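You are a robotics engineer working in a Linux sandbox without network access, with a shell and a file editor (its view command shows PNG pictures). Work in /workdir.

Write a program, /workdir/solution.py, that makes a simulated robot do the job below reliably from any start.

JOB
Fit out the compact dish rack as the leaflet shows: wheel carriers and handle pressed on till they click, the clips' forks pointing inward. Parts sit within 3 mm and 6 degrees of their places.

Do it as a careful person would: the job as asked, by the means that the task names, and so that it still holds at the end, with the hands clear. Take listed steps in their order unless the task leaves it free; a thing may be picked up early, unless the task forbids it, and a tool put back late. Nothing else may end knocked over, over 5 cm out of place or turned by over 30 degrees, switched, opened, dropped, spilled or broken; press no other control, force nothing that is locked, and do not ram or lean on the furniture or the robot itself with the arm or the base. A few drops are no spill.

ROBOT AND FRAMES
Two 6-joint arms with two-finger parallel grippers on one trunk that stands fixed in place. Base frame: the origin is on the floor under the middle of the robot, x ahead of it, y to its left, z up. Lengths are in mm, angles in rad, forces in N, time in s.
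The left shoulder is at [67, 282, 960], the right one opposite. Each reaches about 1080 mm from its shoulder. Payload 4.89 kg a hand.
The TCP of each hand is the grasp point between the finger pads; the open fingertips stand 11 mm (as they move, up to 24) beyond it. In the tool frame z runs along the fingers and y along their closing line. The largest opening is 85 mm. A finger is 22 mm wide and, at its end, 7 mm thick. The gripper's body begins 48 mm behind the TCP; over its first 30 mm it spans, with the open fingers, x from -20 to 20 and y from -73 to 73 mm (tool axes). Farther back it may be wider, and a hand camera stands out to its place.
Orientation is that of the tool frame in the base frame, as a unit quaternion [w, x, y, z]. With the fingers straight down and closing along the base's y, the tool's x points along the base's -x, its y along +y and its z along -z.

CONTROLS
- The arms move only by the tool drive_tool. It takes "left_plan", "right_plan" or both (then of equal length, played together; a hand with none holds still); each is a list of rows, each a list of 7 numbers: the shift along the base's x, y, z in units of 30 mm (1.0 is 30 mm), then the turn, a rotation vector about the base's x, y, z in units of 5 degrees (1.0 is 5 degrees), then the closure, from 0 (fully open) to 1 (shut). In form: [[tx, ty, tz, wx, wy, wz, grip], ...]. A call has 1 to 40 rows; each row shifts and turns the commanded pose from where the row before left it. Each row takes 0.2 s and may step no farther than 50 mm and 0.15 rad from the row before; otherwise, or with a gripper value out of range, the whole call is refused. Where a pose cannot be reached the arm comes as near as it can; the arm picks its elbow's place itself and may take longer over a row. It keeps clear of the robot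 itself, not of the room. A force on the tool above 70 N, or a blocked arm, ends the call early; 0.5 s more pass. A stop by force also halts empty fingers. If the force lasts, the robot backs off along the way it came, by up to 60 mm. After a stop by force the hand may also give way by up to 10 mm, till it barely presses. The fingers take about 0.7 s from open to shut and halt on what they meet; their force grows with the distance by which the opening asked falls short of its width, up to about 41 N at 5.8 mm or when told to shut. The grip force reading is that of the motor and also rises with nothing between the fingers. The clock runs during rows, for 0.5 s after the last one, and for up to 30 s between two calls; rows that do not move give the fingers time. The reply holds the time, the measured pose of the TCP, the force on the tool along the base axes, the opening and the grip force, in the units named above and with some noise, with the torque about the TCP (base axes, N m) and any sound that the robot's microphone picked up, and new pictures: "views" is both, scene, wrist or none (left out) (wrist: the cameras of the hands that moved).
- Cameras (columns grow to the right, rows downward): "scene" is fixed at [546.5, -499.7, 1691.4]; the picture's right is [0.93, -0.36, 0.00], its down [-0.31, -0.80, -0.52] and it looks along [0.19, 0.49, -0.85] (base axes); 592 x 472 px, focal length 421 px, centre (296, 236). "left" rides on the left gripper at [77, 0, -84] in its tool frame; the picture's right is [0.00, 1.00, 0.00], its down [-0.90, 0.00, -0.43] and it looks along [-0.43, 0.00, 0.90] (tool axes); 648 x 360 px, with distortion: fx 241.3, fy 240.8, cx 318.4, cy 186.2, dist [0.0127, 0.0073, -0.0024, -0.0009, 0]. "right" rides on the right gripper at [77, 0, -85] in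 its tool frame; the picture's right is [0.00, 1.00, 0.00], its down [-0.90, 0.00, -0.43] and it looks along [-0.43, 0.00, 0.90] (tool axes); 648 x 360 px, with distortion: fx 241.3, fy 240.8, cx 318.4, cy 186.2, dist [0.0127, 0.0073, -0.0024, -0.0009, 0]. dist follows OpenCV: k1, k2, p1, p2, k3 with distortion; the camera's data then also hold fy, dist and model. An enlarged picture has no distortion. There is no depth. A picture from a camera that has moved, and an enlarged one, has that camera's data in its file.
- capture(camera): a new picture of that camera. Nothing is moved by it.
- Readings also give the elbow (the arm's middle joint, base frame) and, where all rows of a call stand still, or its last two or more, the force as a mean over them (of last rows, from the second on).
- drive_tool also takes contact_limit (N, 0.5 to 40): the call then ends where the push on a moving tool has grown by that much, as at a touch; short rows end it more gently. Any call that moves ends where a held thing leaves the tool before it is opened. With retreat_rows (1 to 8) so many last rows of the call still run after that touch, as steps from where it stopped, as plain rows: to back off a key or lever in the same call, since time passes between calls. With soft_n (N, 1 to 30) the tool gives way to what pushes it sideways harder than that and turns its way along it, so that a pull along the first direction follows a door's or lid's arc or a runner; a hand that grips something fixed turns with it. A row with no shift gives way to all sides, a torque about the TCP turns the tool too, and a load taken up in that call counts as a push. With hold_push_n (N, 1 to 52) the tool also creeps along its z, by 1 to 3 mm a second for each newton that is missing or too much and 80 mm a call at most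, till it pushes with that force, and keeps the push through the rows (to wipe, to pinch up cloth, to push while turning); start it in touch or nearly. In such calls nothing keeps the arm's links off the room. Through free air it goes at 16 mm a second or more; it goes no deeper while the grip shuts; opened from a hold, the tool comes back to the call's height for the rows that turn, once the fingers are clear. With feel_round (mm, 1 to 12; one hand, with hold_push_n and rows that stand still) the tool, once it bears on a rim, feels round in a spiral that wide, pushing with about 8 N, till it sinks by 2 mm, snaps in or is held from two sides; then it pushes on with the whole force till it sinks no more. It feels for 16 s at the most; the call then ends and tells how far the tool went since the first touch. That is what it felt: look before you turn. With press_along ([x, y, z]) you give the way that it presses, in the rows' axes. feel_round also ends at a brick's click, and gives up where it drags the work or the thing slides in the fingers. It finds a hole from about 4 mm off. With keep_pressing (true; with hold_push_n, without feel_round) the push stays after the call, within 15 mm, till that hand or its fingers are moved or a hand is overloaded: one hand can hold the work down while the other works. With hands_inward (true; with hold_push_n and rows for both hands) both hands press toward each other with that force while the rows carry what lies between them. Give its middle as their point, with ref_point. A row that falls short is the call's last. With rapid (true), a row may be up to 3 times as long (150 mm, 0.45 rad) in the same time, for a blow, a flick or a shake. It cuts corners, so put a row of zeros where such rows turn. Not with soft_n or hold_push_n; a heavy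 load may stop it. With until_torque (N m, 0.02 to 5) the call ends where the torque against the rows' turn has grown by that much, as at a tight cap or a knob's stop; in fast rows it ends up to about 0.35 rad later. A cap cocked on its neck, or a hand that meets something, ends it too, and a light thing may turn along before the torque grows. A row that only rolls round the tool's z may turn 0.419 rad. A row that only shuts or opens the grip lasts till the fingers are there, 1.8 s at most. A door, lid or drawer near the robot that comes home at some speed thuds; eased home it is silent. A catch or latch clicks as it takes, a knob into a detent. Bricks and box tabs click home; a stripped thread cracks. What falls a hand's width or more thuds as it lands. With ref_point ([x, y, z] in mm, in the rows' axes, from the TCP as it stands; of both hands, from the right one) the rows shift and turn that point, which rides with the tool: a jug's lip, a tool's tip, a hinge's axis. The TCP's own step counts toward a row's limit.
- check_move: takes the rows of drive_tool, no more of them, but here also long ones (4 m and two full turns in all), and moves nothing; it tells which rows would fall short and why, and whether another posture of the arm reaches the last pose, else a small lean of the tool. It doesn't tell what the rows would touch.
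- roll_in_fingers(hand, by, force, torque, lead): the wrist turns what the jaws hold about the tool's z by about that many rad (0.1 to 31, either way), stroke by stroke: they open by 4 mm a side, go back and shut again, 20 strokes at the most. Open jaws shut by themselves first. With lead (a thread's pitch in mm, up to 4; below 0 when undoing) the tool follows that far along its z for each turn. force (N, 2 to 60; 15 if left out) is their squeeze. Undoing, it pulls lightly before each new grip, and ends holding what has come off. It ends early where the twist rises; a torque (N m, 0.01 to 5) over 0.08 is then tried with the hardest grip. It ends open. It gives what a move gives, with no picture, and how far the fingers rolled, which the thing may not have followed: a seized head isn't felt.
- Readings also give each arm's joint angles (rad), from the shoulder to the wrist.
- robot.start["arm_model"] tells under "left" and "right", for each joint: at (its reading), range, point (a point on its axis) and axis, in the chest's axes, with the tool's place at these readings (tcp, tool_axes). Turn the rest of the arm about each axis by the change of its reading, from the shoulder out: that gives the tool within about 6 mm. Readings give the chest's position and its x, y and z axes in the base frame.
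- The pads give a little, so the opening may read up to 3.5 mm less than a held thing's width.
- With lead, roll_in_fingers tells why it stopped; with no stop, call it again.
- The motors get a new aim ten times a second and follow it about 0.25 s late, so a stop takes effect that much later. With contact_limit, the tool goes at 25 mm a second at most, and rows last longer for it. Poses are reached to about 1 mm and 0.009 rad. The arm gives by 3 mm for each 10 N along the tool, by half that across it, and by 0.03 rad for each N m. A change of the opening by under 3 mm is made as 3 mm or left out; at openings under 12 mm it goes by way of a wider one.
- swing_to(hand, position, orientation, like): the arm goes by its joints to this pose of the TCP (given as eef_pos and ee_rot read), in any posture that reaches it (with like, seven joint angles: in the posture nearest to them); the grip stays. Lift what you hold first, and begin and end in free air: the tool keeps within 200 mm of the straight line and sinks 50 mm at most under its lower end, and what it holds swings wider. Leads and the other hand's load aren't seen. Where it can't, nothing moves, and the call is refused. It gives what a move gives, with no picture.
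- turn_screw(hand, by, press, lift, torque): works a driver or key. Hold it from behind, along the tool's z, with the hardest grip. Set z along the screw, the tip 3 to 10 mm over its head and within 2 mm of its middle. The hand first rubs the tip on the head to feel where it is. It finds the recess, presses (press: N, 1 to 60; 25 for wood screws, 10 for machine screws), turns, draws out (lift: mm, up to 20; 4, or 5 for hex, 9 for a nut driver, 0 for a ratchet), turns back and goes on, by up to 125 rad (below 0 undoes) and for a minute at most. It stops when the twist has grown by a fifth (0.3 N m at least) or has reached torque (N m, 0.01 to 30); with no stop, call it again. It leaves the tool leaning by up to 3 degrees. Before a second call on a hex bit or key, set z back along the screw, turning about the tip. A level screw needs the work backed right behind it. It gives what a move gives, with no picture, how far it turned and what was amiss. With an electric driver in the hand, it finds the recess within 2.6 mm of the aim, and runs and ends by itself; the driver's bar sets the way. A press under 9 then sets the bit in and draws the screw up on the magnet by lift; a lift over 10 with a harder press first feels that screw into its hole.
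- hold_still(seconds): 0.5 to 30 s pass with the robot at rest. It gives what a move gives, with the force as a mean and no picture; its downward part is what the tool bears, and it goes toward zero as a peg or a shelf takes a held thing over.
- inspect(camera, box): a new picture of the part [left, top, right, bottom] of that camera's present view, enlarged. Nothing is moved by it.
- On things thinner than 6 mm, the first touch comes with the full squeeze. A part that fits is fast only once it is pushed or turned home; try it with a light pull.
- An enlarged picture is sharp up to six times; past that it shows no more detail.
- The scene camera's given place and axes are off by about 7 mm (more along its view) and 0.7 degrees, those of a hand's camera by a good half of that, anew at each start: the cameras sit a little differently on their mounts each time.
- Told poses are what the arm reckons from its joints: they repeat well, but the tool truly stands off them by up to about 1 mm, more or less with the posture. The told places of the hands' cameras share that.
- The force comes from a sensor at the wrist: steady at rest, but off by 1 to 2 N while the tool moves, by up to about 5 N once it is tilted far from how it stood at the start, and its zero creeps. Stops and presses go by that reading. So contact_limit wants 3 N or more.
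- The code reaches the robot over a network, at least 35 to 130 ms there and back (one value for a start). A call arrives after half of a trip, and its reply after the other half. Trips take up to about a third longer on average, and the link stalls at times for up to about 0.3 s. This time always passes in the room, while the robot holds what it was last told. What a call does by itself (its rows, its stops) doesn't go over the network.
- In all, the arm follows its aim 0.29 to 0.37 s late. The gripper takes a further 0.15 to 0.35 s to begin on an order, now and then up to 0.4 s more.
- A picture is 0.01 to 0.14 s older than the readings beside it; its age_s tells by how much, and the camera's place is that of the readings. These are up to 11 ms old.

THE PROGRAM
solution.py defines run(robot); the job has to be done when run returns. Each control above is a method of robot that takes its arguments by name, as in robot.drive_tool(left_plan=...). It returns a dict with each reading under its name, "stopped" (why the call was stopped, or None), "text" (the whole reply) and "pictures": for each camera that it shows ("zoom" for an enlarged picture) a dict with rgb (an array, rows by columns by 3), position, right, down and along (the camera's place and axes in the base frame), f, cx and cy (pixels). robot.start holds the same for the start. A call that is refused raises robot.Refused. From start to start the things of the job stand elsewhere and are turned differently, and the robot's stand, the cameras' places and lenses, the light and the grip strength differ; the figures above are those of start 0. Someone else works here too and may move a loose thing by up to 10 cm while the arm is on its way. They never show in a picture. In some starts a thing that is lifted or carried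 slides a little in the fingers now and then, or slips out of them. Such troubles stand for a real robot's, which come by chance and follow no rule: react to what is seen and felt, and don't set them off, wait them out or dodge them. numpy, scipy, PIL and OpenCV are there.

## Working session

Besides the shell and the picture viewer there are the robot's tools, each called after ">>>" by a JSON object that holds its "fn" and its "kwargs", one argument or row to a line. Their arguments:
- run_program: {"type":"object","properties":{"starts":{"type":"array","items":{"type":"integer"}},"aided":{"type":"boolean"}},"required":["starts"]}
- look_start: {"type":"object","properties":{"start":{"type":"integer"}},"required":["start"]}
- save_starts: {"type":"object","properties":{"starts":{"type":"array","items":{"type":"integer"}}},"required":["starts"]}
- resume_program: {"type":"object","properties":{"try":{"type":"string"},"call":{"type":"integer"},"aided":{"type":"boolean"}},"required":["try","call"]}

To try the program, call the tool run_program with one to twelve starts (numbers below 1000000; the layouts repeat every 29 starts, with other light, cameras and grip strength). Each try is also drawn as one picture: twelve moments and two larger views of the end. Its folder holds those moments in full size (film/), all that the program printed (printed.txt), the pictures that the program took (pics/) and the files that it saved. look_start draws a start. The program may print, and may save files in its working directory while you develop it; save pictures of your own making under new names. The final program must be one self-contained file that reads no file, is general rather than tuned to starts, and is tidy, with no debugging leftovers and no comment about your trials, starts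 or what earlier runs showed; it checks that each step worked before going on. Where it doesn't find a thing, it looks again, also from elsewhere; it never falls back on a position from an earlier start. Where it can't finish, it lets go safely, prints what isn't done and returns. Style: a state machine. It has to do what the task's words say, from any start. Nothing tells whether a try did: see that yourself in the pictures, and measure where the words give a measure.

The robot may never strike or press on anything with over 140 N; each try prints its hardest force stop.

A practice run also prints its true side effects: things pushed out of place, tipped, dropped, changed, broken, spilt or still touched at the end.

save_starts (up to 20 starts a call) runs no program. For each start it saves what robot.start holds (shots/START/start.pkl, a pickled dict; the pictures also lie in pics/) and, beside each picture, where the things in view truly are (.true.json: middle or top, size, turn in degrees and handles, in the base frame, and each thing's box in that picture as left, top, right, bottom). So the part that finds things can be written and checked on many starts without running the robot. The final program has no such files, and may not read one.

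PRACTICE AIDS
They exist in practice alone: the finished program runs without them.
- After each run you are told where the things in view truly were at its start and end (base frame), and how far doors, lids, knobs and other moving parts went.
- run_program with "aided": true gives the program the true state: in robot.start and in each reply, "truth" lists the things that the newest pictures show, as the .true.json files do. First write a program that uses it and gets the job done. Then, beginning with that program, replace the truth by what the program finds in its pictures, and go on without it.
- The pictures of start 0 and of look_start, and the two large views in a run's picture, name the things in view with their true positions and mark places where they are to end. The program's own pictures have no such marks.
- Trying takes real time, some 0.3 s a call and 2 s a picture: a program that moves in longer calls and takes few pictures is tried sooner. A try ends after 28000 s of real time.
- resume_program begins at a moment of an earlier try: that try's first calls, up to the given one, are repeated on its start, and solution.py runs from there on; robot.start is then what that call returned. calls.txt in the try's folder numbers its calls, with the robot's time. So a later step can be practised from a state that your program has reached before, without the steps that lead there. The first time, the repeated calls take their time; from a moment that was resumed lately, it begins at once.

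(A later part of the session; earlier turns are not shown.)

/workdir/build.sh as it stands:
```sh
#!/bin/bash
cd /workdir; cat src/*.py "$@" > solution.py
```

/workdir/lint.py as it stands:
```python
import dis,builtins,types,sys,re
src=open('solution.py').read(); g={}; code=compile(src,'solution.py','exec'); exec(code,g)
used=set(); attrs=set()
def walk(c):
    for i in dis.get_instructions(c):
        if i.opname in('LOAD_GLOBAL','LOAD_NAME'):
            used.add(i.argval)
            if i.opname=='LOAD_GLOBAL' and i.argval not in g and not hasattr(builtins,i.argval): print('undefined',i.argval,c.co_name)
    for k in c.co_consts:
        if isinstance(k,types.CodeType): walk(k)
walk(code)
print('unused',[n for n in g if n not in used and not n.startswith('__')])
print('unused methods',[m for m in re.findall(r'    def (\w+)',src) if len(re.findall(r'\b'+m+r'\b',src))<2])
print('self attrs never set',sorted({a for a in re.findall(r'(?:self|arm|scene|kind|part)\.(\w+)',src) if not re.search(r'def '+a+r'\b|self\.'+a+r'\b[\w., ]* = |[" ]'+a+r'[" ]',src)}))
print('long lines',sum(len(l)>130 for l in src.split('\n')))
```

```bash
cd /workdir && grep -v "odd \|fitted\|aligned\|pressed\|== \|look#" runs/024_start31/log.txt | cut -c1-170 | head -24; grep "TROUBLE\|MOVE" runs/024_start31/log.txt | cut -c1-150 | tail -32
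```

```text
[25] stock {} divi.r0^(865,-187)0.84 divi.r0^(872,-266)0.82 divi.r0^(869,-227)0.79 tine.r0(654,380)0.69 tine.r0(858,343)0.67 tine.r0(799,347)0.66 hand.r1(586,253)0.66 tin
[25] MOVE wheel carrier right r2(669,-229) > r2(643,-214) w0 tilt 0/0 cost 0.9
[30]     tipped off [-25.81  16.04   0.12] 0.2deg F [ 0.9 -0.9 -0.2] M [0.14 0.11 0.  ] w 62.0  
[55] stock {} divi.r0^(865,-187)0.83 divi.r0^(872,-266)0.81 divi.r0^(869,-227)0.79 hand.r1(586,253)0.70 tine.r0(654,380)0.68 whee.r1(627,-205)0.67 bask.r0(925,-372)0.67 t
[55] MOVE wheel carrier right r1(627,-205) > r0(648,-200) w36 tilt 45/45 cost 8.5
[60]     down off [-0.03  0.35 -0.  ] 0.3deg F [ 2.3  0.5 -1. ] M [-0.05  0.28  0.15] w 46.0  
[61]     shut off [ 0.17  0.35 -0.1 ] 0.2deg F [ 2.5  0.3 -1.2] M [-0.01  0.31  0.13] w 36.0  
[68]     set off [ 0.5   0.03 -0.64] 0.4deg F [-1.4 -1.8  0.5] M [ 0.21 -0.18  0.13] w 36.0 contact 
[70] MOVE wheel carrier left r0(648,-199) > S3 w36 tilt 0/0 cost 1.7
[76]     down off [ 0.68 -0.05  0.43] 0.2deg F [0.  0.4 0.2] M [-0.08  0.   -0.01] w 46.5  
[77]     shut off [ 0.68 -0.05  0.53] 0.1deg F [0.1 0.4 0.5] M [-0.1   0.01  0.  ] w 36.0  
[85]     in off [-0.21  0.52  4.65] 0.4deg F [0.1 0.1 1.7] M [-0.01 -0.01 -0.03] w 36.0 contact 
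[90]     HEARD snap None
[91]     eased off [-0.51  0.52 -0.25] 0.5deg F [0.1 0.5 1.1] M [-0.03 -0.08 -0.01] w 36.0  
[95] MOVE tine row left r0(800,347) > S0 w12 tilt 0/0 cost 0.3
[100]     down off [ 0.14 -0.04 -0.31] 0.2deg F [0.3 0.5 0.3] M [-0.1   0.04  0.  ] w 22.0  
[101]     shut off [ 0.04 -0.14 -0.31] 0.3deg F [0.3 0.2 0.5] M [-0.04  0.04  0.  ] w 12.0  
[108]     in off [-0.21  0.39 -0.45] 0.4deg F [0.1 0.5 1.2] M [-0.11  0.1   0.  ] w 12.0 contact 
[112] MOVE tine row left r0(654,380) > S1 w12 tilt 0/0 cost 0.3
[117]     down off [ 0.24 -0.28  0.44] 0.2deg F [-0.1  0.4  0.4] M [-0.07 -0.02 -0.01] w 21.5  
[118]     shut off [ 0.24 -0.28  0.34] 0.2deg F [0.1 0.4 0. ] M [-0.07  0.02 -0.01] w 12.0  
[124]     in off [-0.04  0.19 -0.19] 0.2deg F [-0.3  0.4  0.2] M [-0.02 -0.07  0.  ] w 12.0 contact 
[128] MOVE tine row left r0(719,357) > S2 w12 tilt 0/0 cost 0.3
[135]     down off [-0.7  -0.35  0.33] 0.3deg F [0.1 0.6 0.3] M [-0.11  0.02 -0.01] w 22.0  
[25] MOVE wheel carrier right r2(669,-229) > r2(643,-214) w0 tilt 0/0 cost 0.9
[55] MOVE wheel carrier right r1(627,-205) > r0(648,-200) w36 tilt 45/45 cost 8.5
[70] MOVE wheel carrier left r0(648,-199) > S3 w36 tilt 0/0 cost 1.7
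[95] MOVE tine row left r0(800,347) > S0 w12 tilt 0/0 cost 0.3
[112] MOVE tine row left r0(654,380) > S1 w12 tilt 0/0 cost 0.3
[128] MOVE tine row left r0(719,357) > S2 w12 tilt 0/0 cost 0.3
[146] MOVE tine row left r0(858,343) > S3 w12 tilt 0/0 cost 0.3
[169] MOVE tine row left r0(1021,391) > r0(688,392) w12 tilt 30/30 cost 5.7
[181] MOVE tine row left r0(688,392) > S4 w12 tilt 0/0 cost 1.3
[190] TROUBLE the tine row slipped out
[216] MOVE tine row left r0(774,166) > S4 w12 tilt 0/0 cost 2.4
[236] MOVE basket right r0(926,-372) > S0 w3 tilt 0/0 cost 0.3
[255] MOVE divider right r0(866,-187) > S0 w6 tilt 1/0 cost 0.4
[278] MOVE divider right r0(873,-266) > S1 w6 tilt 2/0 cost 0.8
[301] MOVE divider right r0(869,-226) > S2 w6 tilt 1/0 cost 0.4
[329] MOVE clip left r0(685,-321) > S1 w20 tilt 15/15 cost 4.4
[349] MOVE clip right r0(1014,-254) > S0 w20 tilt 30/30 cost 5.1
[368] MOVE handle left r1(585,253) > r3(644,265) w28 tilt 45/45 cost 12.5
[385] MOVE handle left r3(644,265) > S0 w18 tilt 60/30 cost 6.5
```

View /workdir/runs/024_start31/film.png

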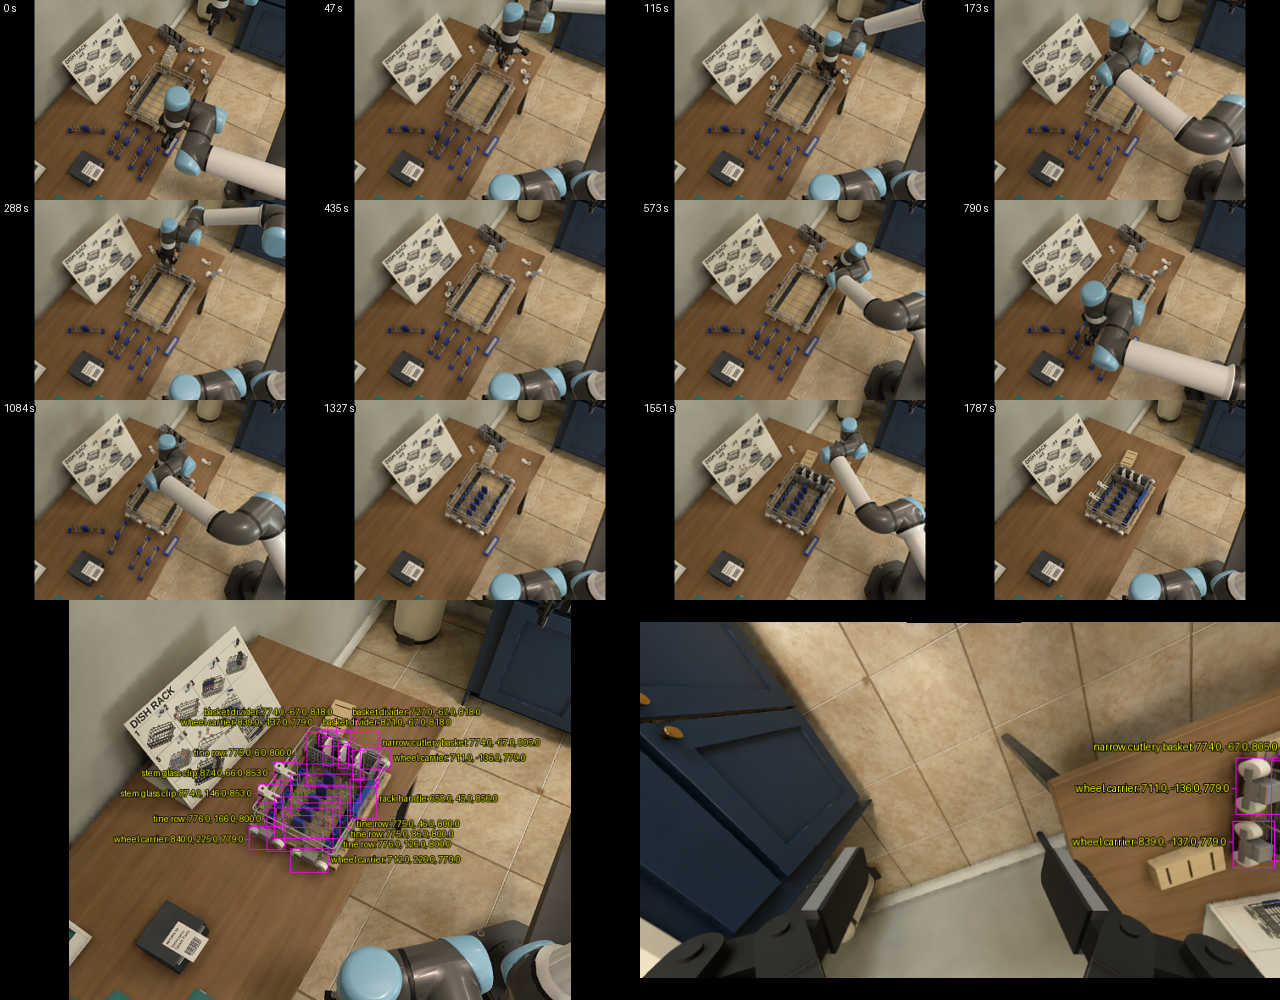

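```bash
cd /workdir && ./build.sh devtail.py && python3 lint.py && cp -r src old/src_025
```

```text
unused ['run', 'traceback']
unused methods ['__getattr__']
self attrs never set []
long lines 25
```

>>> {"fn": "run_program", "kwargs": {
  "starts": [20,21,22,23,24,25,26,27,28,36,40,41]
}}

```text
start 20: the program ran to its end; ended at 1196 s after 527 calls; force stops 0; side effects: none; picture: runs/025_start20/film.png
truly, at the start (base frame, mm): tine row middle [684.0, 325.0, 772.0], turned -1.0 degrees; tine row middle [740.0, 294.0, 772.0], turned 178.0 degrees; tine row middle [802.0, 320.0, 772.0], turned -1.0 degrees; tine row middle [855.0, 313.0, 772.0], turned -7.0 degrees; tine row middle [974.0, 115.0, 772.0], turned -168.0 degrees; narrow cutlery basket middle [842.0, -413.0, 777.0], turned -91.0 degrees; basket divider middle [906.0, -252.0, 791.0], turned -8.0 degrees; basket divider middle [900.0, -292.0, 791.0], turned -8.0 degrees; basket divider middle [895.0, -328.0, 791.0], turned -8.0 degrees; stem glass clip middle [758.0, -300.0, 749.0], turned -177.0 degrees; stem glass clip middle [600.0, -389.0, 749.0], turned 175.0 degrees; wheel carrier middle [594.0, -126.0, 750.0], turned 179.0 degrees; wheel carrier middle [672.0, -278.0, 750.0], turned 166.0 degrees; wheel carrier middle [680.0, -420.0, 750.0], turned 126.0 degrees; wheel carrier middle [979.0, -105.0, 750.0], turned -136.0 degrees; rack handle middle [638.0, 299.0, 754.0], turned -84.0 degrees
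truly, at the end (base frame, mm): tine row middle [774.0, 37.0, 800.0], turned 90.0 degrees; tine row middle [774.0, -44.0, 800.0], turned -90.0 degrees; tine row middle [774.0, -4.0, 800.0], turned 90.0 degrees; tine row middle [774.0, 76.0, 800.0], turned -90.0 degrees; tine row middle [774.0, 117.0, 800.0], turned -90.0 degrees; narrow cutlery basket middle [775.0, -115.0, 805.0], turned -90.0 degrees; basket divider middle [823.0, -116.0, 818.0], turned -90.0 degrees; basket divider middle [776.0, -115.0, 818.0], turned -91.0 degrees; basket divider middle [729.0, -115.0, 818.0], turned -90.0 degrees; stem glass clip middle [872.0, 16.0, 853.0], turned -89.0 degrees; stem glass clip middle [872.0, 97.0, 853.0], turned -90.0 degrees; wheel carrier middle [711.0, -187.0, 779.0], turned -90.0 degrees; wheel carrier middle [710.0, 175.0, 779.0], turned -91.0 degrees; wheel carrier middle [838.0, 176.0, 779.0], turned -90.0 degrees; wheel carrier middle [839.0, -186.0, 779.0], turned -90.0 degrees; rack handle middle [656.0, -6.0, 856.0], turned -90.0 degrees
The rack is fitted out.

start 21: the program ran to its end; ended at 1221 s after 534 calls; force stops 0; side effects: none; picture: runs/025_start21/film.png
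truly, at the start (base frame, mm): tine row middle [696.0, 382.0, 772.0], turned -9.0 degrees; tine row middle [753.0, 353.0, 772.0], turned -1.0 degrees; tine row middle [847.0, 365.0, 772.0], turned -20.0 degrees; tine row middle [955.0, 102.0, 772.0], turned 177.0 degrees; tine row middle [1043.0, 392.0, 772.0], turned -59.0 degrees; narrow cutlery basket middle [839.0, -377.0, 777.0], turned -90.0 degrees; basket divider middle [869.0, -190.0, 791.0], turned -3.0 degrees; basket divider middle [867.0, -230.0, 791.0], turned -3.0 degrees; basket divider middle [865.0, -267.0, 791.0], turned -3.0 degrees; stem glass clip middle [680.0, -354.0, 749.0], turned -103.0 degrees; stem glass clip middle [608.0, -170.0, 749.0], turned 165.0 degrees; wheel carrier middle [675.0, -248.0, 750.0], turned -175.0 degrees; wheel carrier middle [958.0, -231.0, 750.0], turned -165.0 degrees; wheel carrier middle [754.0, -246.0, 763.0], turned 18.0 degrees; wheel carrier middle [984.0, -105.0, 750.0], turned 139.0 degrees; rack handle middle [621.0, 359.0, 749.0], turned -117.0 degrees
truly, at the end (base frame, mm): tine row middle [775.0, 6.0, 800.0], turned -90.0 degrees; tine row middle [775.0, 86.0, 800.0], turned 90.0 degrees; tine row middle [776.0, 46.0, 800.0], turned -90.0 degrees; tine row middle [775.0, 166.0, 800.0], turned -90.0 degrees; tine row middle [775.0, 126.0, 800.0], turned -90.0 degrees; narrow cutlery basket middle [775.0, -67.0, 805.0], turned -90.0 degrees; basket divider middle [822.0, -67.0, 818.0], turned -90.0 degrees; basket divider middle [775.0, -67.0, 818.0], turned -91.0 degrees; basket divider middle [728.0, -66.0, 818.0], turned -91.0 degrees; stem glass clip middle [874.0, 66.0, 853.0], turned -90.0 degrees; stem glass clip middle [873.0, 146.0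, 853.0], turned -90.0 degrees; wheel carrier middle [839.0, -137.0, 779.0], turned -90.0 degrees; wheel carrier middle [712.0, 225.0, 779.0], turned -90.0 degrees; wheel carrier middle [711.0, -137.0, 779.0], turned 90.0 degrees; wheel carrier middle [840.0, 225.0, 780.0], turned -90.0 degrees; rack handle middle [658.0, 44.0, 856.0], turned 90.0 degrees
Trouble: the fingers missed the wheel carrier
The rack is fitted out.

start 22: the program ran to its end; ended at 1050 s after 501 calls; force stops 0; side effects: none; picture: runs/025_start22/film.png
truly, at the start (base frame, mm): tine row middle [714.0, 273.0, 772.0], turned -20.0 degrees; tine row middle [802.0, 255.0, 772.0], turned 9.0 degrees; tine row middle [902.0, 250.0, 772.0], turned 5.0 degrees; tine row middle [1028.0, 114.0, 772.0], turned 158.0 degrees; tine row middle [1031.0, 242.0, 772.0], turned 93.0 degrees; narrow cutlery basket middle [954.0, -441.0, 777.0], turned -87.0 degrees; basket divider middle [935.0, -292.0, 791.0], turned 0.0 degrees; basket divider middle [935.0, -332.0, 791.0], turned 0.0 degrees; basket divider middle [935.0, -369.0, 791.0], turned 0.0 degrees; stem glass clip middle [795.0, -390.0, 749.0], turned 104.0 degrees; stem glass clip middle [773.0, -467.0, 749.0], turned -96.0 degrees; wheel carrier middle [716.0, -360.0, 763.0], turned -13.0 degrees; wheel carrier middle [819.0, -299.0, 750.0], turned -98.0 degrees; wheel carrier middle [1055.0, -295.0, 750.0], turned -14.0 degrees; wheel carrier middle [645.0, -285.0, 750.0], turned 175.0 degrees; rack handle middle [666.0, 112.0, 754.0], turned -91.0 degrees
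truly, at the end (base frame, mm): tine row middle [824.0, -14.0, 800.0], turned -90.0 degrees; tine row middle [824.0, -94.0, 800.0], turned 90.0 degrees; tine row middle [824.0, 26.0, 800.0], turned 90.0 degrees; tine row middle [825.0, 66.0, 800.0], turned 90.0 degrees; tine row middle [824.0, -54.0, 800.0], turned 90.0 degrees; narrow cutlery basket middle [824.0, -166.0, 805.0], turned 90.0 degrees; basket divider middle [871.0, -166.0, 818.0], turned 90.0 degrees; basket divider middle [778.0, -165.0, 818.0], turned 90.0 degrees; basket divider middle [824.0, -166.0, 818.0], turned 91.0 degrees; stem glass clip middle [923.0, 46.0, 853.0], turned -90.0 degrees; stem glass clip middle [922.0, -34.0, 853.0], turned -90.0 degrees; wheel carrier middle [888.0, -237.0, 779.0], turned -90.0 degrees; wheel carrier middle [761.0, 125.0, 779.0], turned -90.0 degrees; wheel carrier middle [760.0, -237.0, 779.0], turned -90.0 degrees; wheel carrier middle [889.0, 125.0, 779.0], turned -90.0 degrees; rack handle middle [706.0, -55.0, 856.0], turned 90.0 degrees
The rack is fitted out.

start 23: the program ran to its end; ended at 1596 s after 699 calls; force stops 0; side effects: none; picture: runs/025_start23/film.png
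truly, at the start (base frame, mm): tine row middle [680.0, 243.0, 772.0], turned 2.0 degrees; tine row middle [738.0, 271.0, 772.0], turned 8.0 degrees; tine row middle [819.0, 275.0, 772.0], turned 0.0 degrees; tine row middle [865.0, 253.0, 772.0], turned 2.0 degrees; tine row middle [979.0, 254.0, 772.0], turned -124.0 degrees; narrow cutlery basket middle [933.0, -441.0, 777.0], turned -91.0 degrees; basket divider middle [822.0, -290.0, 791.0], turned -3.0 degrees; basket divider middle [820.0, -330.0, 791.0], turned -3.0 degrees; basket divider middle [819.0, -367.0, 791.0], turned -3.0 degrees; stem glass clip middle [605.0, -171.0, 749.0], turned 165.0 degrees; stem glass clip middle [745.0, -472.0, 749.0], turned -148.0 degrees; wheel carrier middle [702.0, -323.0, 750.0], turned 161.0 degrees; wheel carrier middle [611.0, -322.0, 750.0], turned -179.0 degrees; wheel carrier middle [988.0, -312.0, 750.0], turned 25.0 degrees; wheel carrier middle [960.0, -122.0, 750.0], turned -168.0 degrees; rack handle middle [620.0, 170.0, 749.0], turned 92.0 degrees
truly, at the end (base frame, mm): tine row middle [774.0, -94.0, 800.0], turned 90.0 degrees; tine row middle [774.0, -53.0, 800.0], turned 90.0 degrees; tine row middle [774.0, 26.0, 800.0], turned 90.0 degrees; tine row middle [774.0, -14.0, 800.0], turned 90.0 degrees; tine row middle [774.0, 66.0, 800.0], turned 90.0 degrees; narrow cutlery basket middle [774.0, -166.0, 805.0], turned -90.0 degrees; basket divider middle [821.0, -167.0, 818.0], turned -90.0 degrees; basket divider middle [727.0, -166.0, 818.0], turned -90.0 degrees; basket divider middle [774.0, -167.0, 818.0], turned -90.0 degrees; stem glass clip middle [872.0, -34.0, 853.0], turned -89.0 degrees; stem glass clip middle [872.0, 46.0, 853.0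], turned -90.0 degrees; wheel carrier middle [838.0, -236.0, 779.0], turned -90.0 degrees; wheel carrier middle [710.0, -236.0, 780.0], turned 90.0 degrees; wheel carrier middle [838.0, 126.0, 779.0], turned -90.0 degrees; rack handle middle [656.0, -55.0, 856.0], turned 90.0 degrees; mailer right front ear middle [650.0, 635.0, 741.0], turned to -0.0 degrees (shut 90.0, open 0.0)
truly, parts that move: mailer right front ear turns from 90 (shut) to 0 (open) degrees: -0 at the start, -0 to -0 on the way, -0 at the end
Trouble: the right hand was stopped as it rose
Trouble: the tine row slipped out
The rack is fitted out.

start 24: the program ran to its end; ended at 1029 s after 471 calls; force stops 0; side effects: none; picture: runs/025_start24/film.png
truly, at the start (base frame, mm): tine row middle [705.0, 377.0, 772.0], turned -1.0 degrees; tine row middle [754.0, 361.0, 772.0], turned 6.0 degrees; tine row middle [821.0, 356.0, 772.0], turned -1.0 degrees; tine row middle [877.0, 361.0, 772.0], turned 0.0 degrees; tine row middle [1023.0, 378.0, 772.0], turned -131.0 degrees; narrow cutlery basket middle [854.0, -367.0, 777.0], turned -96.0 degrees; basket divider middle [885.0, -192.0, 791.0], turned 0.0 degrees; basket divider middle [885.0, -232.0, 791.0], turned 0.0 degrees; basket divider middle [885.0, -269.0, 791.0], turned 0.0 degrees; stem glass clip middle [672.0, -319.0, 749.0], turned -79.0 degrees; stem glass clip middle [644.0, -363.0, 749.0], turned -85.0 degrees; wheel carrier middle [639.0, -247.0, 750.0], turned 71.0 degrees; wheel carrier middle [606.0, -83.0, 750.0], turned -6.0 degrees; wheel carrier middle [760.0, -253.0, 750.0], turned -179.0 degrees; wheel carrier middle [814.0, -218.0, 763.0], turned 8.0 degrees; rack handle middle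 [645.0, 364.0, 754.0], turned -87.0 degrees
truly, at the end (base frame, mm): tine row middle [774.0, 46.0, 800.0], turned 90.0 degrees; tine row middle [775.0, 6.0, 800.0], turned 90.0 degrees; tine row middle [774.0, 127.0, 800.0], turned 90.0 degrees; tine row middle [774.0, 87.0, 800.0], turned 90.0 degrees; tine row middle [774.0, 166.0, 800.0], turned -90.0 degrees; narrow cutlery basket middle [774.0, -65.0, 805.0], turned -90.0 degrees; basket divider middle [821.0, -65.0, 818.0], turned -90.0 degrees; basket divider middle [774.0, -65.0, 818.0], turned -90.0 degrees; basket divider middle [727.0, -65.0, 818.0], turned -91.0 degrees; stem glass clip middle [873.0, 147.0, 853.0], turned -90.0 degrees; stem glass clip middle [873.0, 66.0, 853.0], turned -90.0 degrees; wheel carrier middle [711.0, 226.0, 779.0], turned -91.0 degrees; wheel carrier middle [839.0, -136.0, 779.0], turned -90.0 degrees; wheel carrier middle [839.0, 226.0, 779.0], turned -90.0 degrees; wheel carrier middle [711.0, -136.0, 779.0], turned 90.0 degrees; rack handle middle [657.0, 45.0, 856.0], turned -90.0 degrees
The rack is fitted out.

start 25: the program ran to its end; ended at 1452 s after 665 calls; force stops 0; side effects: none; picture: runs/025_start25/film.png
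truly, at the start (base frame, mm): tine row middle [691.0, 366.0, 772.0], turned -1.0 degrees; tine row middle [765.0, 403.0, 772.0], turned 3.0 degrees; tine row middle [816.0, 347.0, 772.0], turned -4.0 degrees; tine row middle [869.0, 359.0, 772.0], turned -3.0 degrees; tine row middle [947.0, 213.0, 772.0], turned -171.0 degrees; narrow cutlery basket middle [909.0, -363.0, 777.0], turned -100.0 degrees; basket divider middle [896.0, -186.0, 791.0], turned -4.0 degrees; basket divider middle [893.0, -226.0, 791.0], turned -4.0 degrees; basket divider middle [890.0, -262.0, 791.0], turned -4.0 degrees; stem glass clip middle [701.0, -316.0, 749.0], turned 114.0 degrees; stem glass clip middle [707.0, -397.0, 749.0], turned -170.0 degrees; wheel carrier middle [647.0, -226.0, 763.0], turned 0.0 degrees; wheel carrier middle [990.0, -198.0, 750.0], turned 157.0 degrees; wheel carrier middle [756.0, -244.0, 750.0], turned 91.0 degrees; wheel carrier middle [991.0, 18.0, 750.0], turned 153.0 degrees; rack handle middle [634.0, 313.0, 749.0], turned 87.0 degrees
truly, at the end (base frame, mm): tine row middle [774.0, 45.0, 800.0], turned 90.0 degrees; tine row middle [774.0, 5.0, 800.0], turned 90.0 degrees; tine row middle [774.0, 125.0, 800.0], turned 90.0 degrees; tine row middle [774.0, 85.0, 800.0], turned 90.0 degrees; tine row middle [774.0, 166.0, 800.0], turned -90.0 degrees; narrow cutlery basket middle [773.0, -65.0, 805.0], turned -90.0 degrees; basket divider middle [820.0, -65.0, 818.0], turned 90.0 degrees; basket divider middle [773.0, -65.0, 818.0], turned 90.0 degrees; basket divider middle [726.0, -66.0, 818.0], turned 90.0 degrees; stem glass clip middle [872.0, 66.0, 853.0], turned -90.0 degrees; stem glass clip middle [872.0, 145.0, 853.0], turned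 -90.0 degrees; wheel carrier middle [710.0, 225.0, 779.0], turned 90.0 degrees; wheel carrier middle [710.0, -137.0, 779.0], turned -90.0 degrees; wheel carrier middle [838.0, 225.0, 779.0], turned -90.0 degrees; wheel carrier middle [838.0, -137.0, 779.0], turned -90.0 degrees; rack handle middle [656.0, 44.0, 856.0], turned 90.0 degrees
Trouble: the fingers met something above the wheel carrier
The rack is fitted out.

start 26: the program ran to its end; ended at 1400 s after 647 calls; force stops 0; side effects: none; picture: runs/025_start26/film.png
truly, at the start (base frame, mm): tine row middle [747.0, 320.0, 772.0], turned 179.0 degrees; tine row middle [806.0, 311.0, 772.0], turned 2.0 degrees; tine row middle [870.0, 309.0, 772.0], turned 0.0 degrees; tine row middle [966.0, 318.0, 772.0], turned -5.0 degrees; tine row middle [1035.0, 109.0, 772.0], turned -173.0 degrees; narrow cutlery basket middle [973.0, -393.0, 777.0], turned -88.0 degrees; basket divider middle [935.0, -242.0, 791.0], turned 0.0 degrees; basket divider middle [935.0, -282.0, 791.0], turned 0.0 degrees; basket divider middle [935.0, -319.0, 791.0], turned 0.0 degrees; stem glass clip middle [858.0, -324.0, 749.0], turned 86.0 degrees; stem glass clip middle [649.0, -305.0, 749.0], turned -179.0 degrees; wheel carrier middle [694.0, -292.0, 750.0], turned 10.0 degrees; wheel carrier middle [752.0, -270.0, 763.0], turned 0.0 degrees; wheel carrier middle [795.0, -302.0, 750.0], turned 5.0 degrees; wheel carrier middle [1034.0, -231.0, 750.0], turned 174.0 degrees; rack handle middle [667.0, 214.0, 754.0], turned -91.0 degrees
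truly, at the end (base frame, mm): tine row middle [824.0, -3.0, 800.0], turned -90.0 degrees; tine row middle [824.0, 77.0, 800.0], turned 90.0 degrees; tine row middle [824.0, 36.0, 800.0], turned 90.0 degrees; tine row middle [824.0, -44.0, 800.0], turned -90.0 degrees; tine row middle [824.0, 116.0, 800.0], turned -90.0 degrees; narrow cutlery basket middle [824.0, -114.0, 805.0], turned 90.0 degrees; basket divider middle [777.0, -114.0, 818.0], turned 90.0 degrees; basket divider middle [824.0, -113.0, 818.0], turned 90.0 degrees; basket divider middle [871.0, -115.0, 818.0], turned 90.0 degrees; stem glass clip middle [922.0, 97.0, 853.0], turned -90.0 degrees; stem glass clip middle [922.0, 17.0, 852.0], turned -90.0 degrees; wheel carrier middle [760.0, 176.0, 779.0], turned -90.0 degrees; wheel carrier middle [760.0, -186.0, 779.0], turned 90.0 degrees; wheel carrier middle [888.0, -186.0, 780.0], turned -90.0 degrees; wheel carrier middle [888.0, 176.0, 779.0], turned -90.0 degrees; rack handle middle [706.0, -5.0, 856.0], turned -89.0 degrees
Trouble: the basket doesn't seem to sit right
The rack is fitted out.

start 27: the program ran to its end; ended at 1755 s after 688 calls; force stops 0; side effects: none; picture: runs/025_start27/film.png
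truly, at the start (base frame, mm): tine row middle [749.0, 409.0, 772.0], turned 4.0 degrees; tine row middle [808.0, 408.0, 772.0], turned -2.0 degrees; tine row middle [855.0, 418.0, 772.0], turned -1.0 degrees; tine row middle [904.0, 415.0, 772.0], turned 4.0 degrees; tine row middle [1103.0, 482.0, 772.0], turned -118.0 degrees; narrow cutlery basket middle [939.0, -316.0, 777.0], turned -83.0 degrees; basket divider middle [935.0, -154.0, 791.0], turned -7.0 degrees; basket divider middle [930.0, -194.0, 791.0], turned -7.0 degrees; basket divider middle [926.0, -231.0, 791.0], turned -7.0 degrees; stem glass clip middle [1045.0, -83.0, 749.0], turned 116.0 degrees; stem glass clip middle [748.0, -328.0, 749.0], turned 128.0 degrees; wheel carrier middle [708.0, -190.0, 750.0], turned 60.0 degrees; wheel carrier middle [647.0, -35.0, 750.0], turned 171.0 degrees; wheel carrier middle [807.0, -201.0, 750.0], turned 2.0 degrees; wheel carrier middle [856.0, -170.0, 763.0], turned 0.0 degrees; rack handle middle [689.0, 364.0, 749.0], turned -78.0 degrees
truly, at the end (base frame, mm): tine row middle [824.0, 137.0, 800.0], turned 90.0 degrees; tine row middle [824.0, 96.0, 800.0], turned 90.0 degrees; tine row middle [824.0, 56.0, 800.0], turned 90.0 degrees; tine row middle [823.0, 177.0, 800.0], turned 90.0 degrees; tine row middle [823.0, 217.0, 800.0], turned -90.0 degrees; narrow cutlery basket middle [825.0, -14.0, 805.0], turned -90.0 degrees; basket divider middle [825.0, -14.0, 818.0], turned 90.0 degrees; basket divider middle [872.0, -15.0, 818.0], turned 90.0 degrees; basket divider middle [778.0, -14.0, 818.0], turned 90.0 degrees; stem glass clip middle [922.0, 117.0, 853.0], turned -90.0 degrees; stem glass clip middle [922.0, 197.0, 853.0], turned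 -90.0 degrees; wheel carrier middle [888.0, -86.0, 779.0], turned -90.0 degrees; wheel carrier middle [888.0, 276.0, 779.0], turned -90.0 degrees; wheel carrier middle [760.0, 276.0, 779.0], turned -90.0 degrees; wheel carrier middle [760.0, -86.0, 779.0], turned 90.0 degrees; rack handle middle [706.0, 95.0, 856.0], turned -89.0 degrees
Trouble: the tine row slipped out
The rack is fitted out.

start 28: the program ran to its end; ended at 971 s after 447 calls; force stops 0; side effects: none; picture: runs/025_start28/film.png
truly, at the start (base frame, mm): tine row middle [692.0, 290.0, 772.0], turned -177.0 degrees; tine row middle [751.0, 323.0, 772.0], turned -8.0 degrees; tine row middle [812.0, 300.0, 772.0], turned 1.0 degrees; tine row middle [862.0, 308.0, 772.0], turned 3.0 degrees; tine row middle [966.0, 345.0, 772.0], turned 144.0 degrees; narrow cutlery basket middle [806.0, -405.0, 777.0], turned -104.0 degrees; basket divider middle [842.0, -240.0, 791.0], turned -2.0 degrees; basket divider middle [841.0, -280.0, 791.0], turned -2.0 degrees; basket divider middle [839.0, -317.0, 791.0], turned -2.0 degrees; stem glass clip middle [965.0, -231.0, 749.0], turned -16.0 degrees; stem glass clip middle [639.0, -432.0, 749.0], turned 44.0 degrees; wheel carrier middle [630.0, -281.0, 763.0], turned 3.0 degrees; wheel carrier middle [690.0, -278.0, 763.0], turned 6.0 degrees; wheel carrier middle [753.0, -287.0, 763.0], turned -22.0 degrees; wheel carrier middle [970.0, -103.0, 750.0], turned 13.0 degrees; rack handle middle [633.0, 265.0, 754.0], turned -71.0 degrees
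truly, at the end (base frame, mm): tine row middle [775.0, 36.0, 800.0], turned -90.0 degrees; tine row middle [775.0, -44.0, 800.0], turned -90.0 degrees; tine row middle [775.0, 77.0, 800.0], turned 90.0 degrees; tine row middle [775.0, -4.0, 800.0], turned 90.0 degrees; tine row middle [776.0, 116.0, 800.0], turned 90.0 degrees; narrow cutlery basket middle [775.0, -116.0, 805.0], turned -90.0 degrees; basket divider middle [822.0, -116.0, 818.0], turned -90.0 degrees; basket divider middle [729.0, -115.0, 818.0], turned -91.0 degrees; basket divider middle [776.0, -116.0, 818.0], turned -90.0 degrees; stem glass clip middle [873.0, 16.0, 853.0], turned -90.0 degrees; stem glass clip middle [873.0, 96.0, 853.0], turned -90.0 degrees; wheel carrier middle [710.0, -186.0, 779.0], turned 90.0 degrees; wheel carrier middle [838.0, -186.0, 779.0], turned 89.0 degrees; wheel carrier middle [712.0, 176.0, 779.0], turned -91.0 degrees; wheel carrier middle [840.0, 176.0, 779.0], turned -90.0 degrees; rack handle middle [657.0, -5.0, 856.0], turned -90.0 degrees
Trouble: the fingers missed the wheel carrier
The rack is fitted out.

start 36: the program ran to its end; ended at 1244 s after 545 calls; force stops 0; side effects: none; picture: runs/025_start36/film.png
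truly, at the start (base frame, mm): tine row middle [700.0, 321.0, 772.0], turned -1.0 degrees; tine row middle [746.0, 303.0, 772.0], turned -3.0 degrees; tine row middle [965.0, 122.0, 772.0], turned -1.0 degrees; tine row middle [864.0, 312.0, 772.0], turned 168.0 degrees; tine row middle [993.0, 312.0, 772.0], turned 41.0 degrees; narrow cutlery basket middle [883.0, -400.0, 777.0], turned 97.0 degrees; basket divider middle [873.0, -234.0, 791.0], turned -1.0 degrees; basket divider middle [872.0, -274.0, 791.0], turned -1.0 degrees; basket divider middle [872.0, -311.0, 791.0], turned -1.0 degrees; stem glass clip middle [649.0, -310.0, 749.0], turned -24.0 degrees; stem glass clip middle [677.0, -410.0, 749.0], turned 135.0 degrees; wheel carrier middle [959.0, -185.0, 750.0], turned -169.0 degrees; wheel carrier middle [609.0, -179.0, 750.0], turned -178.0 degrees; wheel carrier middle [737.0, -300.0, 763.0], turned -17.0 degrees; wheel carrier middle [799.0, -263.0, 763.0], turned 2.0 degrees; rack handle middle [644.0, 313.0, 749.0], turned -76.0 degrees
truly, at the end (base frame, mm): tine row middle [775.0, -44.0, 800.0], turned 90.0 degrees; tine row middle [774.0, -4.0, 800.0], turned 90.0 degrees; tine row middle [775.0, 116.0, 800.0], turned 90.0 degrees; tine row middle [775.0, 36.0, 800.0], turned 90.0 degrees; tine row middle [775.0, 76.0, 800.0], turned 89.0 degrees; narrow cutlery basket middle [775.0, -115.0, 805.0], turned 90.0 degrees; basket divider middle [822.0, -115.0, 818.0], turned -90.0 degrees; basket divider middle [728.0, -114.0, 818.0], turned -90.0 degrees; basket divider middle [775.0, -114.0, 818.0], turned -90.0 degrees; stem glass clip middle [873.0, 95.0, 853.0], turned -91.0 degrees; stem glass clip middle [873.0, 15.0, 853.0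], turned -90.0 degrees; wheel carrier middle [837.0, -187.0, 780.0], turned -90.0 degrees; wheel carrier middle [840.0, 175.0, 779.0], turned -90.0 degrees; wheel carrier middle [709.0, -186.0, 779.0], turned -91.0 degrees; wheel carrier middle [712.0, 176.0, 779.0], turned 90.0 degrees; rack handle middle [657.0, -5.0, 856.0], turned -91.0 degrees
Trouble: the fingers met something above the wheel carrier
The rack is fitted out.

start 40: the program ran to its end; ended at 1305 s after 597 calls; force stops 0; side effects: none; picture: runs/025_start40/film.png
truly, at the start (base frame, mm): tine row middle [687.0, 323.0, 772.0], turned 1.0 degrees; tine row middle [753.0, 333.0, 772.0], turned -3.0 degrees; tine row middle [867.0, 335.0, 772.0], turned 160.0 degrees; tine row middle [1040.0, 276.0, 772.0], turned 114.0 degrees; tine row middle [963.0, 117.0, 772.0], turned -161.0 degrees; narrow cutlery basket middle [882.0, -415.0, 777.0], turned -88.0 degrees; basket divider middle [934.0, -249.0, 791.0], turned -2.0 degrees; basket divider middle [933.0, -289.0, 791.0], turned -2.0 degrees; basket divider middle [932.0, -326.0, 791.0], turned -2.0 degrees; stem glass clip middle [632.0, -190.0, 749.0], turned 96.0 degrees; stem glass clip middle [717.0, -408.0, 749.0], turned 38.0 degrees; wheel carrier middle [677.0, -271.0, 763.0], turned -9.0 degrees; wheel carrier middle [637.0, -400.0, 750.0], turned -3.0 degrees; wheel carrier middle [743.0, -268.0, 750.0], turned -176.0 degrees; wheel carrier middle [814.0, -310.0, 763.0], turned 8.0 degrees; rack handle middle [635.0, 288.0, 754.0], turned -80.0 degrees
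truly, at the end (base frame, mm): tine row middle [776.0, 37.0, 800.0], turned 90.0 degrees; tine row middle [776.0, -43.0, 800.0], turned 90.0 degrees; tine row middle [776.0, -3.0, 800.0], turned 90.0 degrees; tine row middle [776.0, 117.0, 800.0], turned 90.0 degrees; tine row middle [776.0, 77.0, 800.0], turned -90.0 degrees; narrow cutlery basket middle [775.0, -114.0, 805.0], turned -90.0 degrees; basket divider middle [728.0, -114.0, 818.0], turned -90.0 degrees; basket divider middle [775.0, -114.0, 818.0], turned -90.0 degrees; basket divider middle [822.0, -114.0, 818.0], turned -90.0 degrees; stem glass clip middle [874.0, 97.0, 853.0], turned -90.0 degrees; stem glass clip middle [874.0, 17.0, 852.0], turned -90.0 degrees; wheel carrier middle [712.0, -186.0, 779.0], turned -90.0 degrees; wheel carrier middle [840.0, 176.0, 780.0], turned -90.0 degrees; wheel carrier middle [840.0, -186.0, 780.0], turned -90.0 degrees; wheel carrier middle [712.0, 176.0, 779.0], turned 90.0 degrees; rack handle middle [658.0, -5.0, 856.0], turned 90.0 degrees
Trouble: the left hand was stopped as it rose
The rack is fitted out.

start 41: the program ran to its end; ended at 1181 s after 500 calls; force stops 0; side effects: none; picture: runs/025_start41/film.png
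truly, at the start (base frame, mm): tine row middle [695.0, 383.0, 772.0], turned 2.0 degrees; tine row middle [798.0, 350.0, 772.0], turned 10.0 degrees; tine row middle [1013.0, 338.0, 772.0], turned -45.0 degrees; tine row middle [881.0, 343.0, 772.0], turned 15.0 degrees; tine row middle [978.0, 141.0, 772.0], turned 170.0 degrees; narrow cutlery basket middle [814.0, -359.0, 777.0], turned 93.0 degrees; basket divider middle [874.0, -197.0, 791.0], turned 5.0 degrees; basket divider middle [877.0, -236.0, 791.0], turned 5.0 degrees; basket divider middle [880.0, -273.0, 791.0], turned 5.0 degrees; stem glass clip middle [635.0, -318.0, 749.0], turned -84.0 degrees; stem glass clip middle [649.0, -373.0, 749.0], turned 128.0 degrees; wheel carrier middle [652.0, -226.0, 763.0], turned 0.0 degrees; wheel carrier middle [702.0, -220.0, 763.0], turned 0.0 degrees; wheel carrier middle [769.0, -214.0, 750.0], turned -174.0 degrees; wheel carrier middle [985.0, -212.0, 750.0], turned 171.0 degrees; rack handle middle [636.0, 416.0, 749.0], turned 77.0 degrees
truly, at the end (base frame, mm): tine row middle [775.0, 87.0, 800.0], turned 90.0 degrees; tine row middle [774.0, 6.0, 800.0], turned 90.0 degrees; tine row middle [775.0, 126.0, 800.0], turned -90.0 degrees; tine row middle [775.0, 46.0, 800.0], turned 90.0 degrees; tine row middle [774.0, 167.0, 800.0], turned 90.0 degrees; narrow cutlery basket middle [775.0, -65.0, 805.0], turned 90.0 degrees; basket divider middle [822.0, -64.0, 818.0], turned -90.0 degrees; basket divider middle [775.0, -64.0, 818.0], turned -89.0 degrees; basket divider middle [728.0, -65.0, 818.0], turned -90.0 degrees; stem glass clip middle [873.0, 147.0, 853.0], turned -90.0 degrees; stem glass clip middle [873.0, 67.0, 853.0], turned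 -90.0 degrees; wheel carrier middle [711.0, 226.0, 779.0], turned 90.0 degrees; wheel carrier middle [711.0, -136.0, 779.0], turned 91.0 degrees; wheel carrier middle [839.0, 226.0, 780.0], turned -90.0 degrees; wheel carrier middle [839.0, -136.0, 779.0], turned -90.0 degrees; rack handle middle [657.0, 45.0, 856.0], turned 90.0 degrees
Trouble: the fingers missed the handle
The rack is fitted out.
```

```bash
cd /workdir; for s in 21 23 25 26 27 28 36 40 41; do echo "--- $s"; grep -v "odd \|  fitted\|aligned\|== " runs/025_start$s/log.txt | grep -B5 TROUBLE | cut -c1-190; done; grep "real time" runs/025_*/log.txt | cut -c1-110
```

```text
--- 21
[87] MOVE wheel carrier right r1(934,-236) > r1(747,-252) w36 tilt 15/15 cost 13.6
[90]     look#10 wheel carrier shift [-0.14  0.68 -0.29] rot [-0.01 -0.   -0.02] support 0.95 n 206
[95]     down off [ 0.4  -0.24  0.06] 0.5deg F [ 0.6 -0.1  1.4] M [0.01 0.14 0.01] w 46.4  
[96]     table off [ 0.2  -0.14 -4.84] 0.5deg F [0.8 0.7 1.4] M [-0.14  0.15 -0.02] w 46.4 contact 
[98]     shut off [ 0.4  -0.14 -2.64] 0.5deg F [1.  0.7 1.3] M [-0.09  0.2  -0.02] w 0.0  
[98] TROUBLE the fingers missed the wheel carrier
--- 23
[41]     set off [ 0.44 -0.24 -1.96] 0.4deg F [-0.3  2.4  3.7] M [-0.46 -0.16  0.05] w 36.0 contact 
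[43] MOVE wheel carrier right r0(698,-412) > S0 w36 tilt 0/0 cost 0.7
[46]     look#2 wheel carrier shift [-0.67 -0.09 -0.6 ] rot [0.07 0.05 0.19] support 0.92 n 215
[48]     down off [ 0.09  0.36 -0.31] 0.2deg F [ 0.5  0.8 -0.3] M [-0.11  0.04  0.01] w 46.1  
[49]     shut off [ 0.09  0.36 -0.21] 0.2deg F [0.  0.9 0.1] M [-0.14 -0.02  0.01] w 36.0  
[50] TROUBLE the right hand was stopped as it rose
--
[422]     look#49 tine row shift [ 0.13  0.56 -0.97] rot [ 0.31 -0.03  0.11] support 0.95 n 170
[422] MOVE tine row left r0(978,254) > r0(688,298) w12 tilt 15/15 cost 5.0
[424]     look#50 tine row shift [-0.04  0.48 -0.33] rot [ 0.06 -0.01  0.04] support 0.93 n 176
[427]     down off [-0.47  0.22  0.2 ] 0.4deg F [-0.8 -1.1  1.1] M [ 0.19 -0.03  0.06] w 22.1  
[428]     shut off [-0.47  0.22  0.3 ] 0.3deg F [-0.7 -1.1  1.5] M [0.25 0.09 0.07] w 12.0  
[430] TROUBLE the tine row slipped out
--- 25
[169]     eased off [ 0.28 -0.58  1.16] 0.3deg F [-0.1  0.1  0.2] M [0.03 0.03 0.01] w 36.0  
[173]     look#19 wheel carrier shift [ 0.22 -0.39  1.26] rot [ 0.11 -0.23 -0.01] support 0.90 n 206
[173] MOVE wheel carrier left r1(969,28) > r1(674,507) w32 tilt 40/40 cost 17.2
[176]     look#20 wheel carrier shift [ 0.87 -0.03  0.1 ] rot [-0.01 -0.01  0.17] support 0.92 n 172
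[180]     down off [0.2  0.31 4.24] 0.6deg F [ 3.9 -0.4 -0.9] M [-0.11  0.46 -0.33] w 40.4 contact 
[180] TROUBLE the fingers met something above the wheel carrier
--- 26
[357]     pressed off [-1.27  0.67  4.  ] 0.5deg F [-0.9 -1.5  3. ] M [ 0.17 -0.34 -0.04] w 2.8  
[358]     pressed off [-0.37  0.37  4.  ] 0.4deg F [ 1.6 -1.   5.1] M [ 0.19 -0.09 -0.02] w 2.8  
[359]     pressed off [-0.37  0.47  3.8 ] 0.5deg F [-0.8 -2.2 11.9] M [ 0.12  0.07 -0.03] w 2.8  
[360]     eased off [-0.67 -0.23  4.  ] 0.6deg F [-0.7 -0.8 -1.4] M [ 0.13 -0.14 -0.04] w 2.8  
[364]     look#50 basket shift [-3.26 -0.9   6.22] rot [-0.82  2.1   0.36] support 0.76 n 434
[364] TROUBLE the basket doesn't seem to sit right
--- 27
[258]     look#35 tine row shift [-0.21  0.44 -0.87] rot [ 0.03 -0.04 -0.16] support 0.94 n 166
[258] MOVE tine row left r0(903,414) > S3 w12 tilt 0/0 cost 0.3
[260]     look#36 tine row shift [ 0.85 -0.19 -0.23] rot [-0.01  0.04  0.03] support 0.97 n 184
[265]     down off [-0.61 -0.98 -0.16] 0.4deg F [0.1 0.  0. ] M [0.   0.02 0.01] w 21.7  
[266]     shut off [-0.61 -0.98 -0.16] 0.4deg F [-0.4 -0.1  0.3] M [-0.07 -0.01  0.  ] w 11.9  
[268] TROUBLE the tine row slipped out
--- 28
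[107] MOVE wheel carrier left r1(687,-302) > r0(638,464) w36 tilt 60/30 cost 8.3
[111]     look#14 wheel carrier shift [ 1.   -0.87 -0.25] rot [ 0.01 -0.    0.35] support 0.96 n 201
[116]     down off [-0.17 -0.27  0.24] 0.2deg F [1.7 3.5 0.8] M [-0.13  0.23 -0.48] w 46.4  
[117]     table off [-0.17 -0.17 -2.06] 0.2deg F [1.7 3.9 1.5] M [-0.12  0.22 -0.54] w 46.4 contact 
[119]     shut off [ 0.13 -0.37  0.04] 0.2deg F [1.8 3.2 1. ] M [-0.11  0.28 -0.46] w 0.0  
[119] TROUBLE the fingers missed the wheel carrier
--- 36
[84]     look#9 wheel carrier shift [ 2.3  -0.19 -0.59] rot [-0.74 -1.17 -0.31] support 0.89 n 183
[87]     set off [ 0.51  0.17 -1.34] 0.3deg F [-0.7  0.8 -0.3] M [-0.08 -0.14 -0.01] w 36.0 contact 
[89] MOVE wheel carrier left r1(766,-323) > r0(658,474) w36 tilt 30/60 cost 7.6
[94]     look#10 wheel carrier shift [-3.21  0.08 -0.5 ] rot [ 0.03  0.01 -0.13] support 0.87 n 205
[97]     down off [ 0.36 -0.93 13.21] 0.4deg F [ 0.8  0.5 -0.4] M [-0.09  0.03 -0.07] w 46.3 contact 
[97] TROUBLE the fingers met something above the wheel carrier
--- 40
[476] stock {} hand.r0^(662,3)0.60
[476] MOVE handle left r0(662,3) > r0(732,244) w18 tilt 16/16 cost 1.3
[479]     look#70 handle shift [-0.94  1.1   0.03] rot [-0.51 -0.27  0.12] support 0.72 n 80
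[484]     down off [-0.02  0.76  0.07] 0.3deg F [ 0.4 -1.2  0.4] M [0.15 0.06 0.06] w 33.5  
[485]     shut off [-0.42  1.06 -0.93] 2.0deg F [ 1.8 -1.9  0.1] M [-0.14  0.91 -0.16] w 19.5  
[489] TROUBLE the left hand was stopped as it rose
--- 41
[401] MOVE handle left r4(621,419) > r5(638,-338) w28 tilt 45/45 cost 12.5
[403]     look#69 handle shift [-0.59 -1.55 -0.09] rot [-0.03  0.01  0.04] support 0.97 n 157
[408]     down off [ 0.   -0.08 -0.66] 0.2deg F [ 2.  -1.3  1.5] M [ 0.35  0.19 -0.23] w 38.1  
[409]     table off [ 0.   -0.08 -0.86] 0.2deg F [ 2.1 -1.4  2. ] M [ 0.39  0.21 -0.26] w 38.1 contact 
[411]     shut off [0.3  0.02 1.04] 0.2deg F [ 2.1 -1.3  1.1] M [ 0.29  0.23 -0.26] w 0.0  
[411] TROUBLE the fingers missed the handle
runs/025_start20/log.txt:[527] real time 4299 cpu 168 robot time 1188.9 1195.5
runs/025_start21/log.txt:[534] real time 4362 cpu 232 robot time 1214.8 1221.3
runs/025_start22/log.txt:[501] real time 3959 cpu 147 robot time 1043.0 1049.5
runs/025_start23/log.txt:[699] real time 5626 cpu 355 robot time 1589.1 1595.6
runs/025_start24/log.txt:[471] real time 3801 cpu 135 robot time 1022.8 1029.3
runs/025_start25/log.txt:[665] real time 5274 cpu 300 robot time 1445.1 1451.6
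runs/025_start26/log.txt:[647] real time 5149 cpu 254 robot time 1393.7 1400.2
runs/025_start27/log.txt:[688] real time 6357 cpu 840 robot time 1748.2 1754.8
runs/025_start28/log.txt:[447] real time 3617 cpu 175 robot time 964.7 971.3
runs/025_start36/log.txt:[545] real time 4509 cpu 234 robot time 1237.5 1244.1
runs/025_start40/log.txt:[597] real time 4932 cpu 314 robot time 1298.1 1304.6
runs/025_start41/log.txt:[500] real time 4203 cpu 246 robot time 1174.2 1180.8
```

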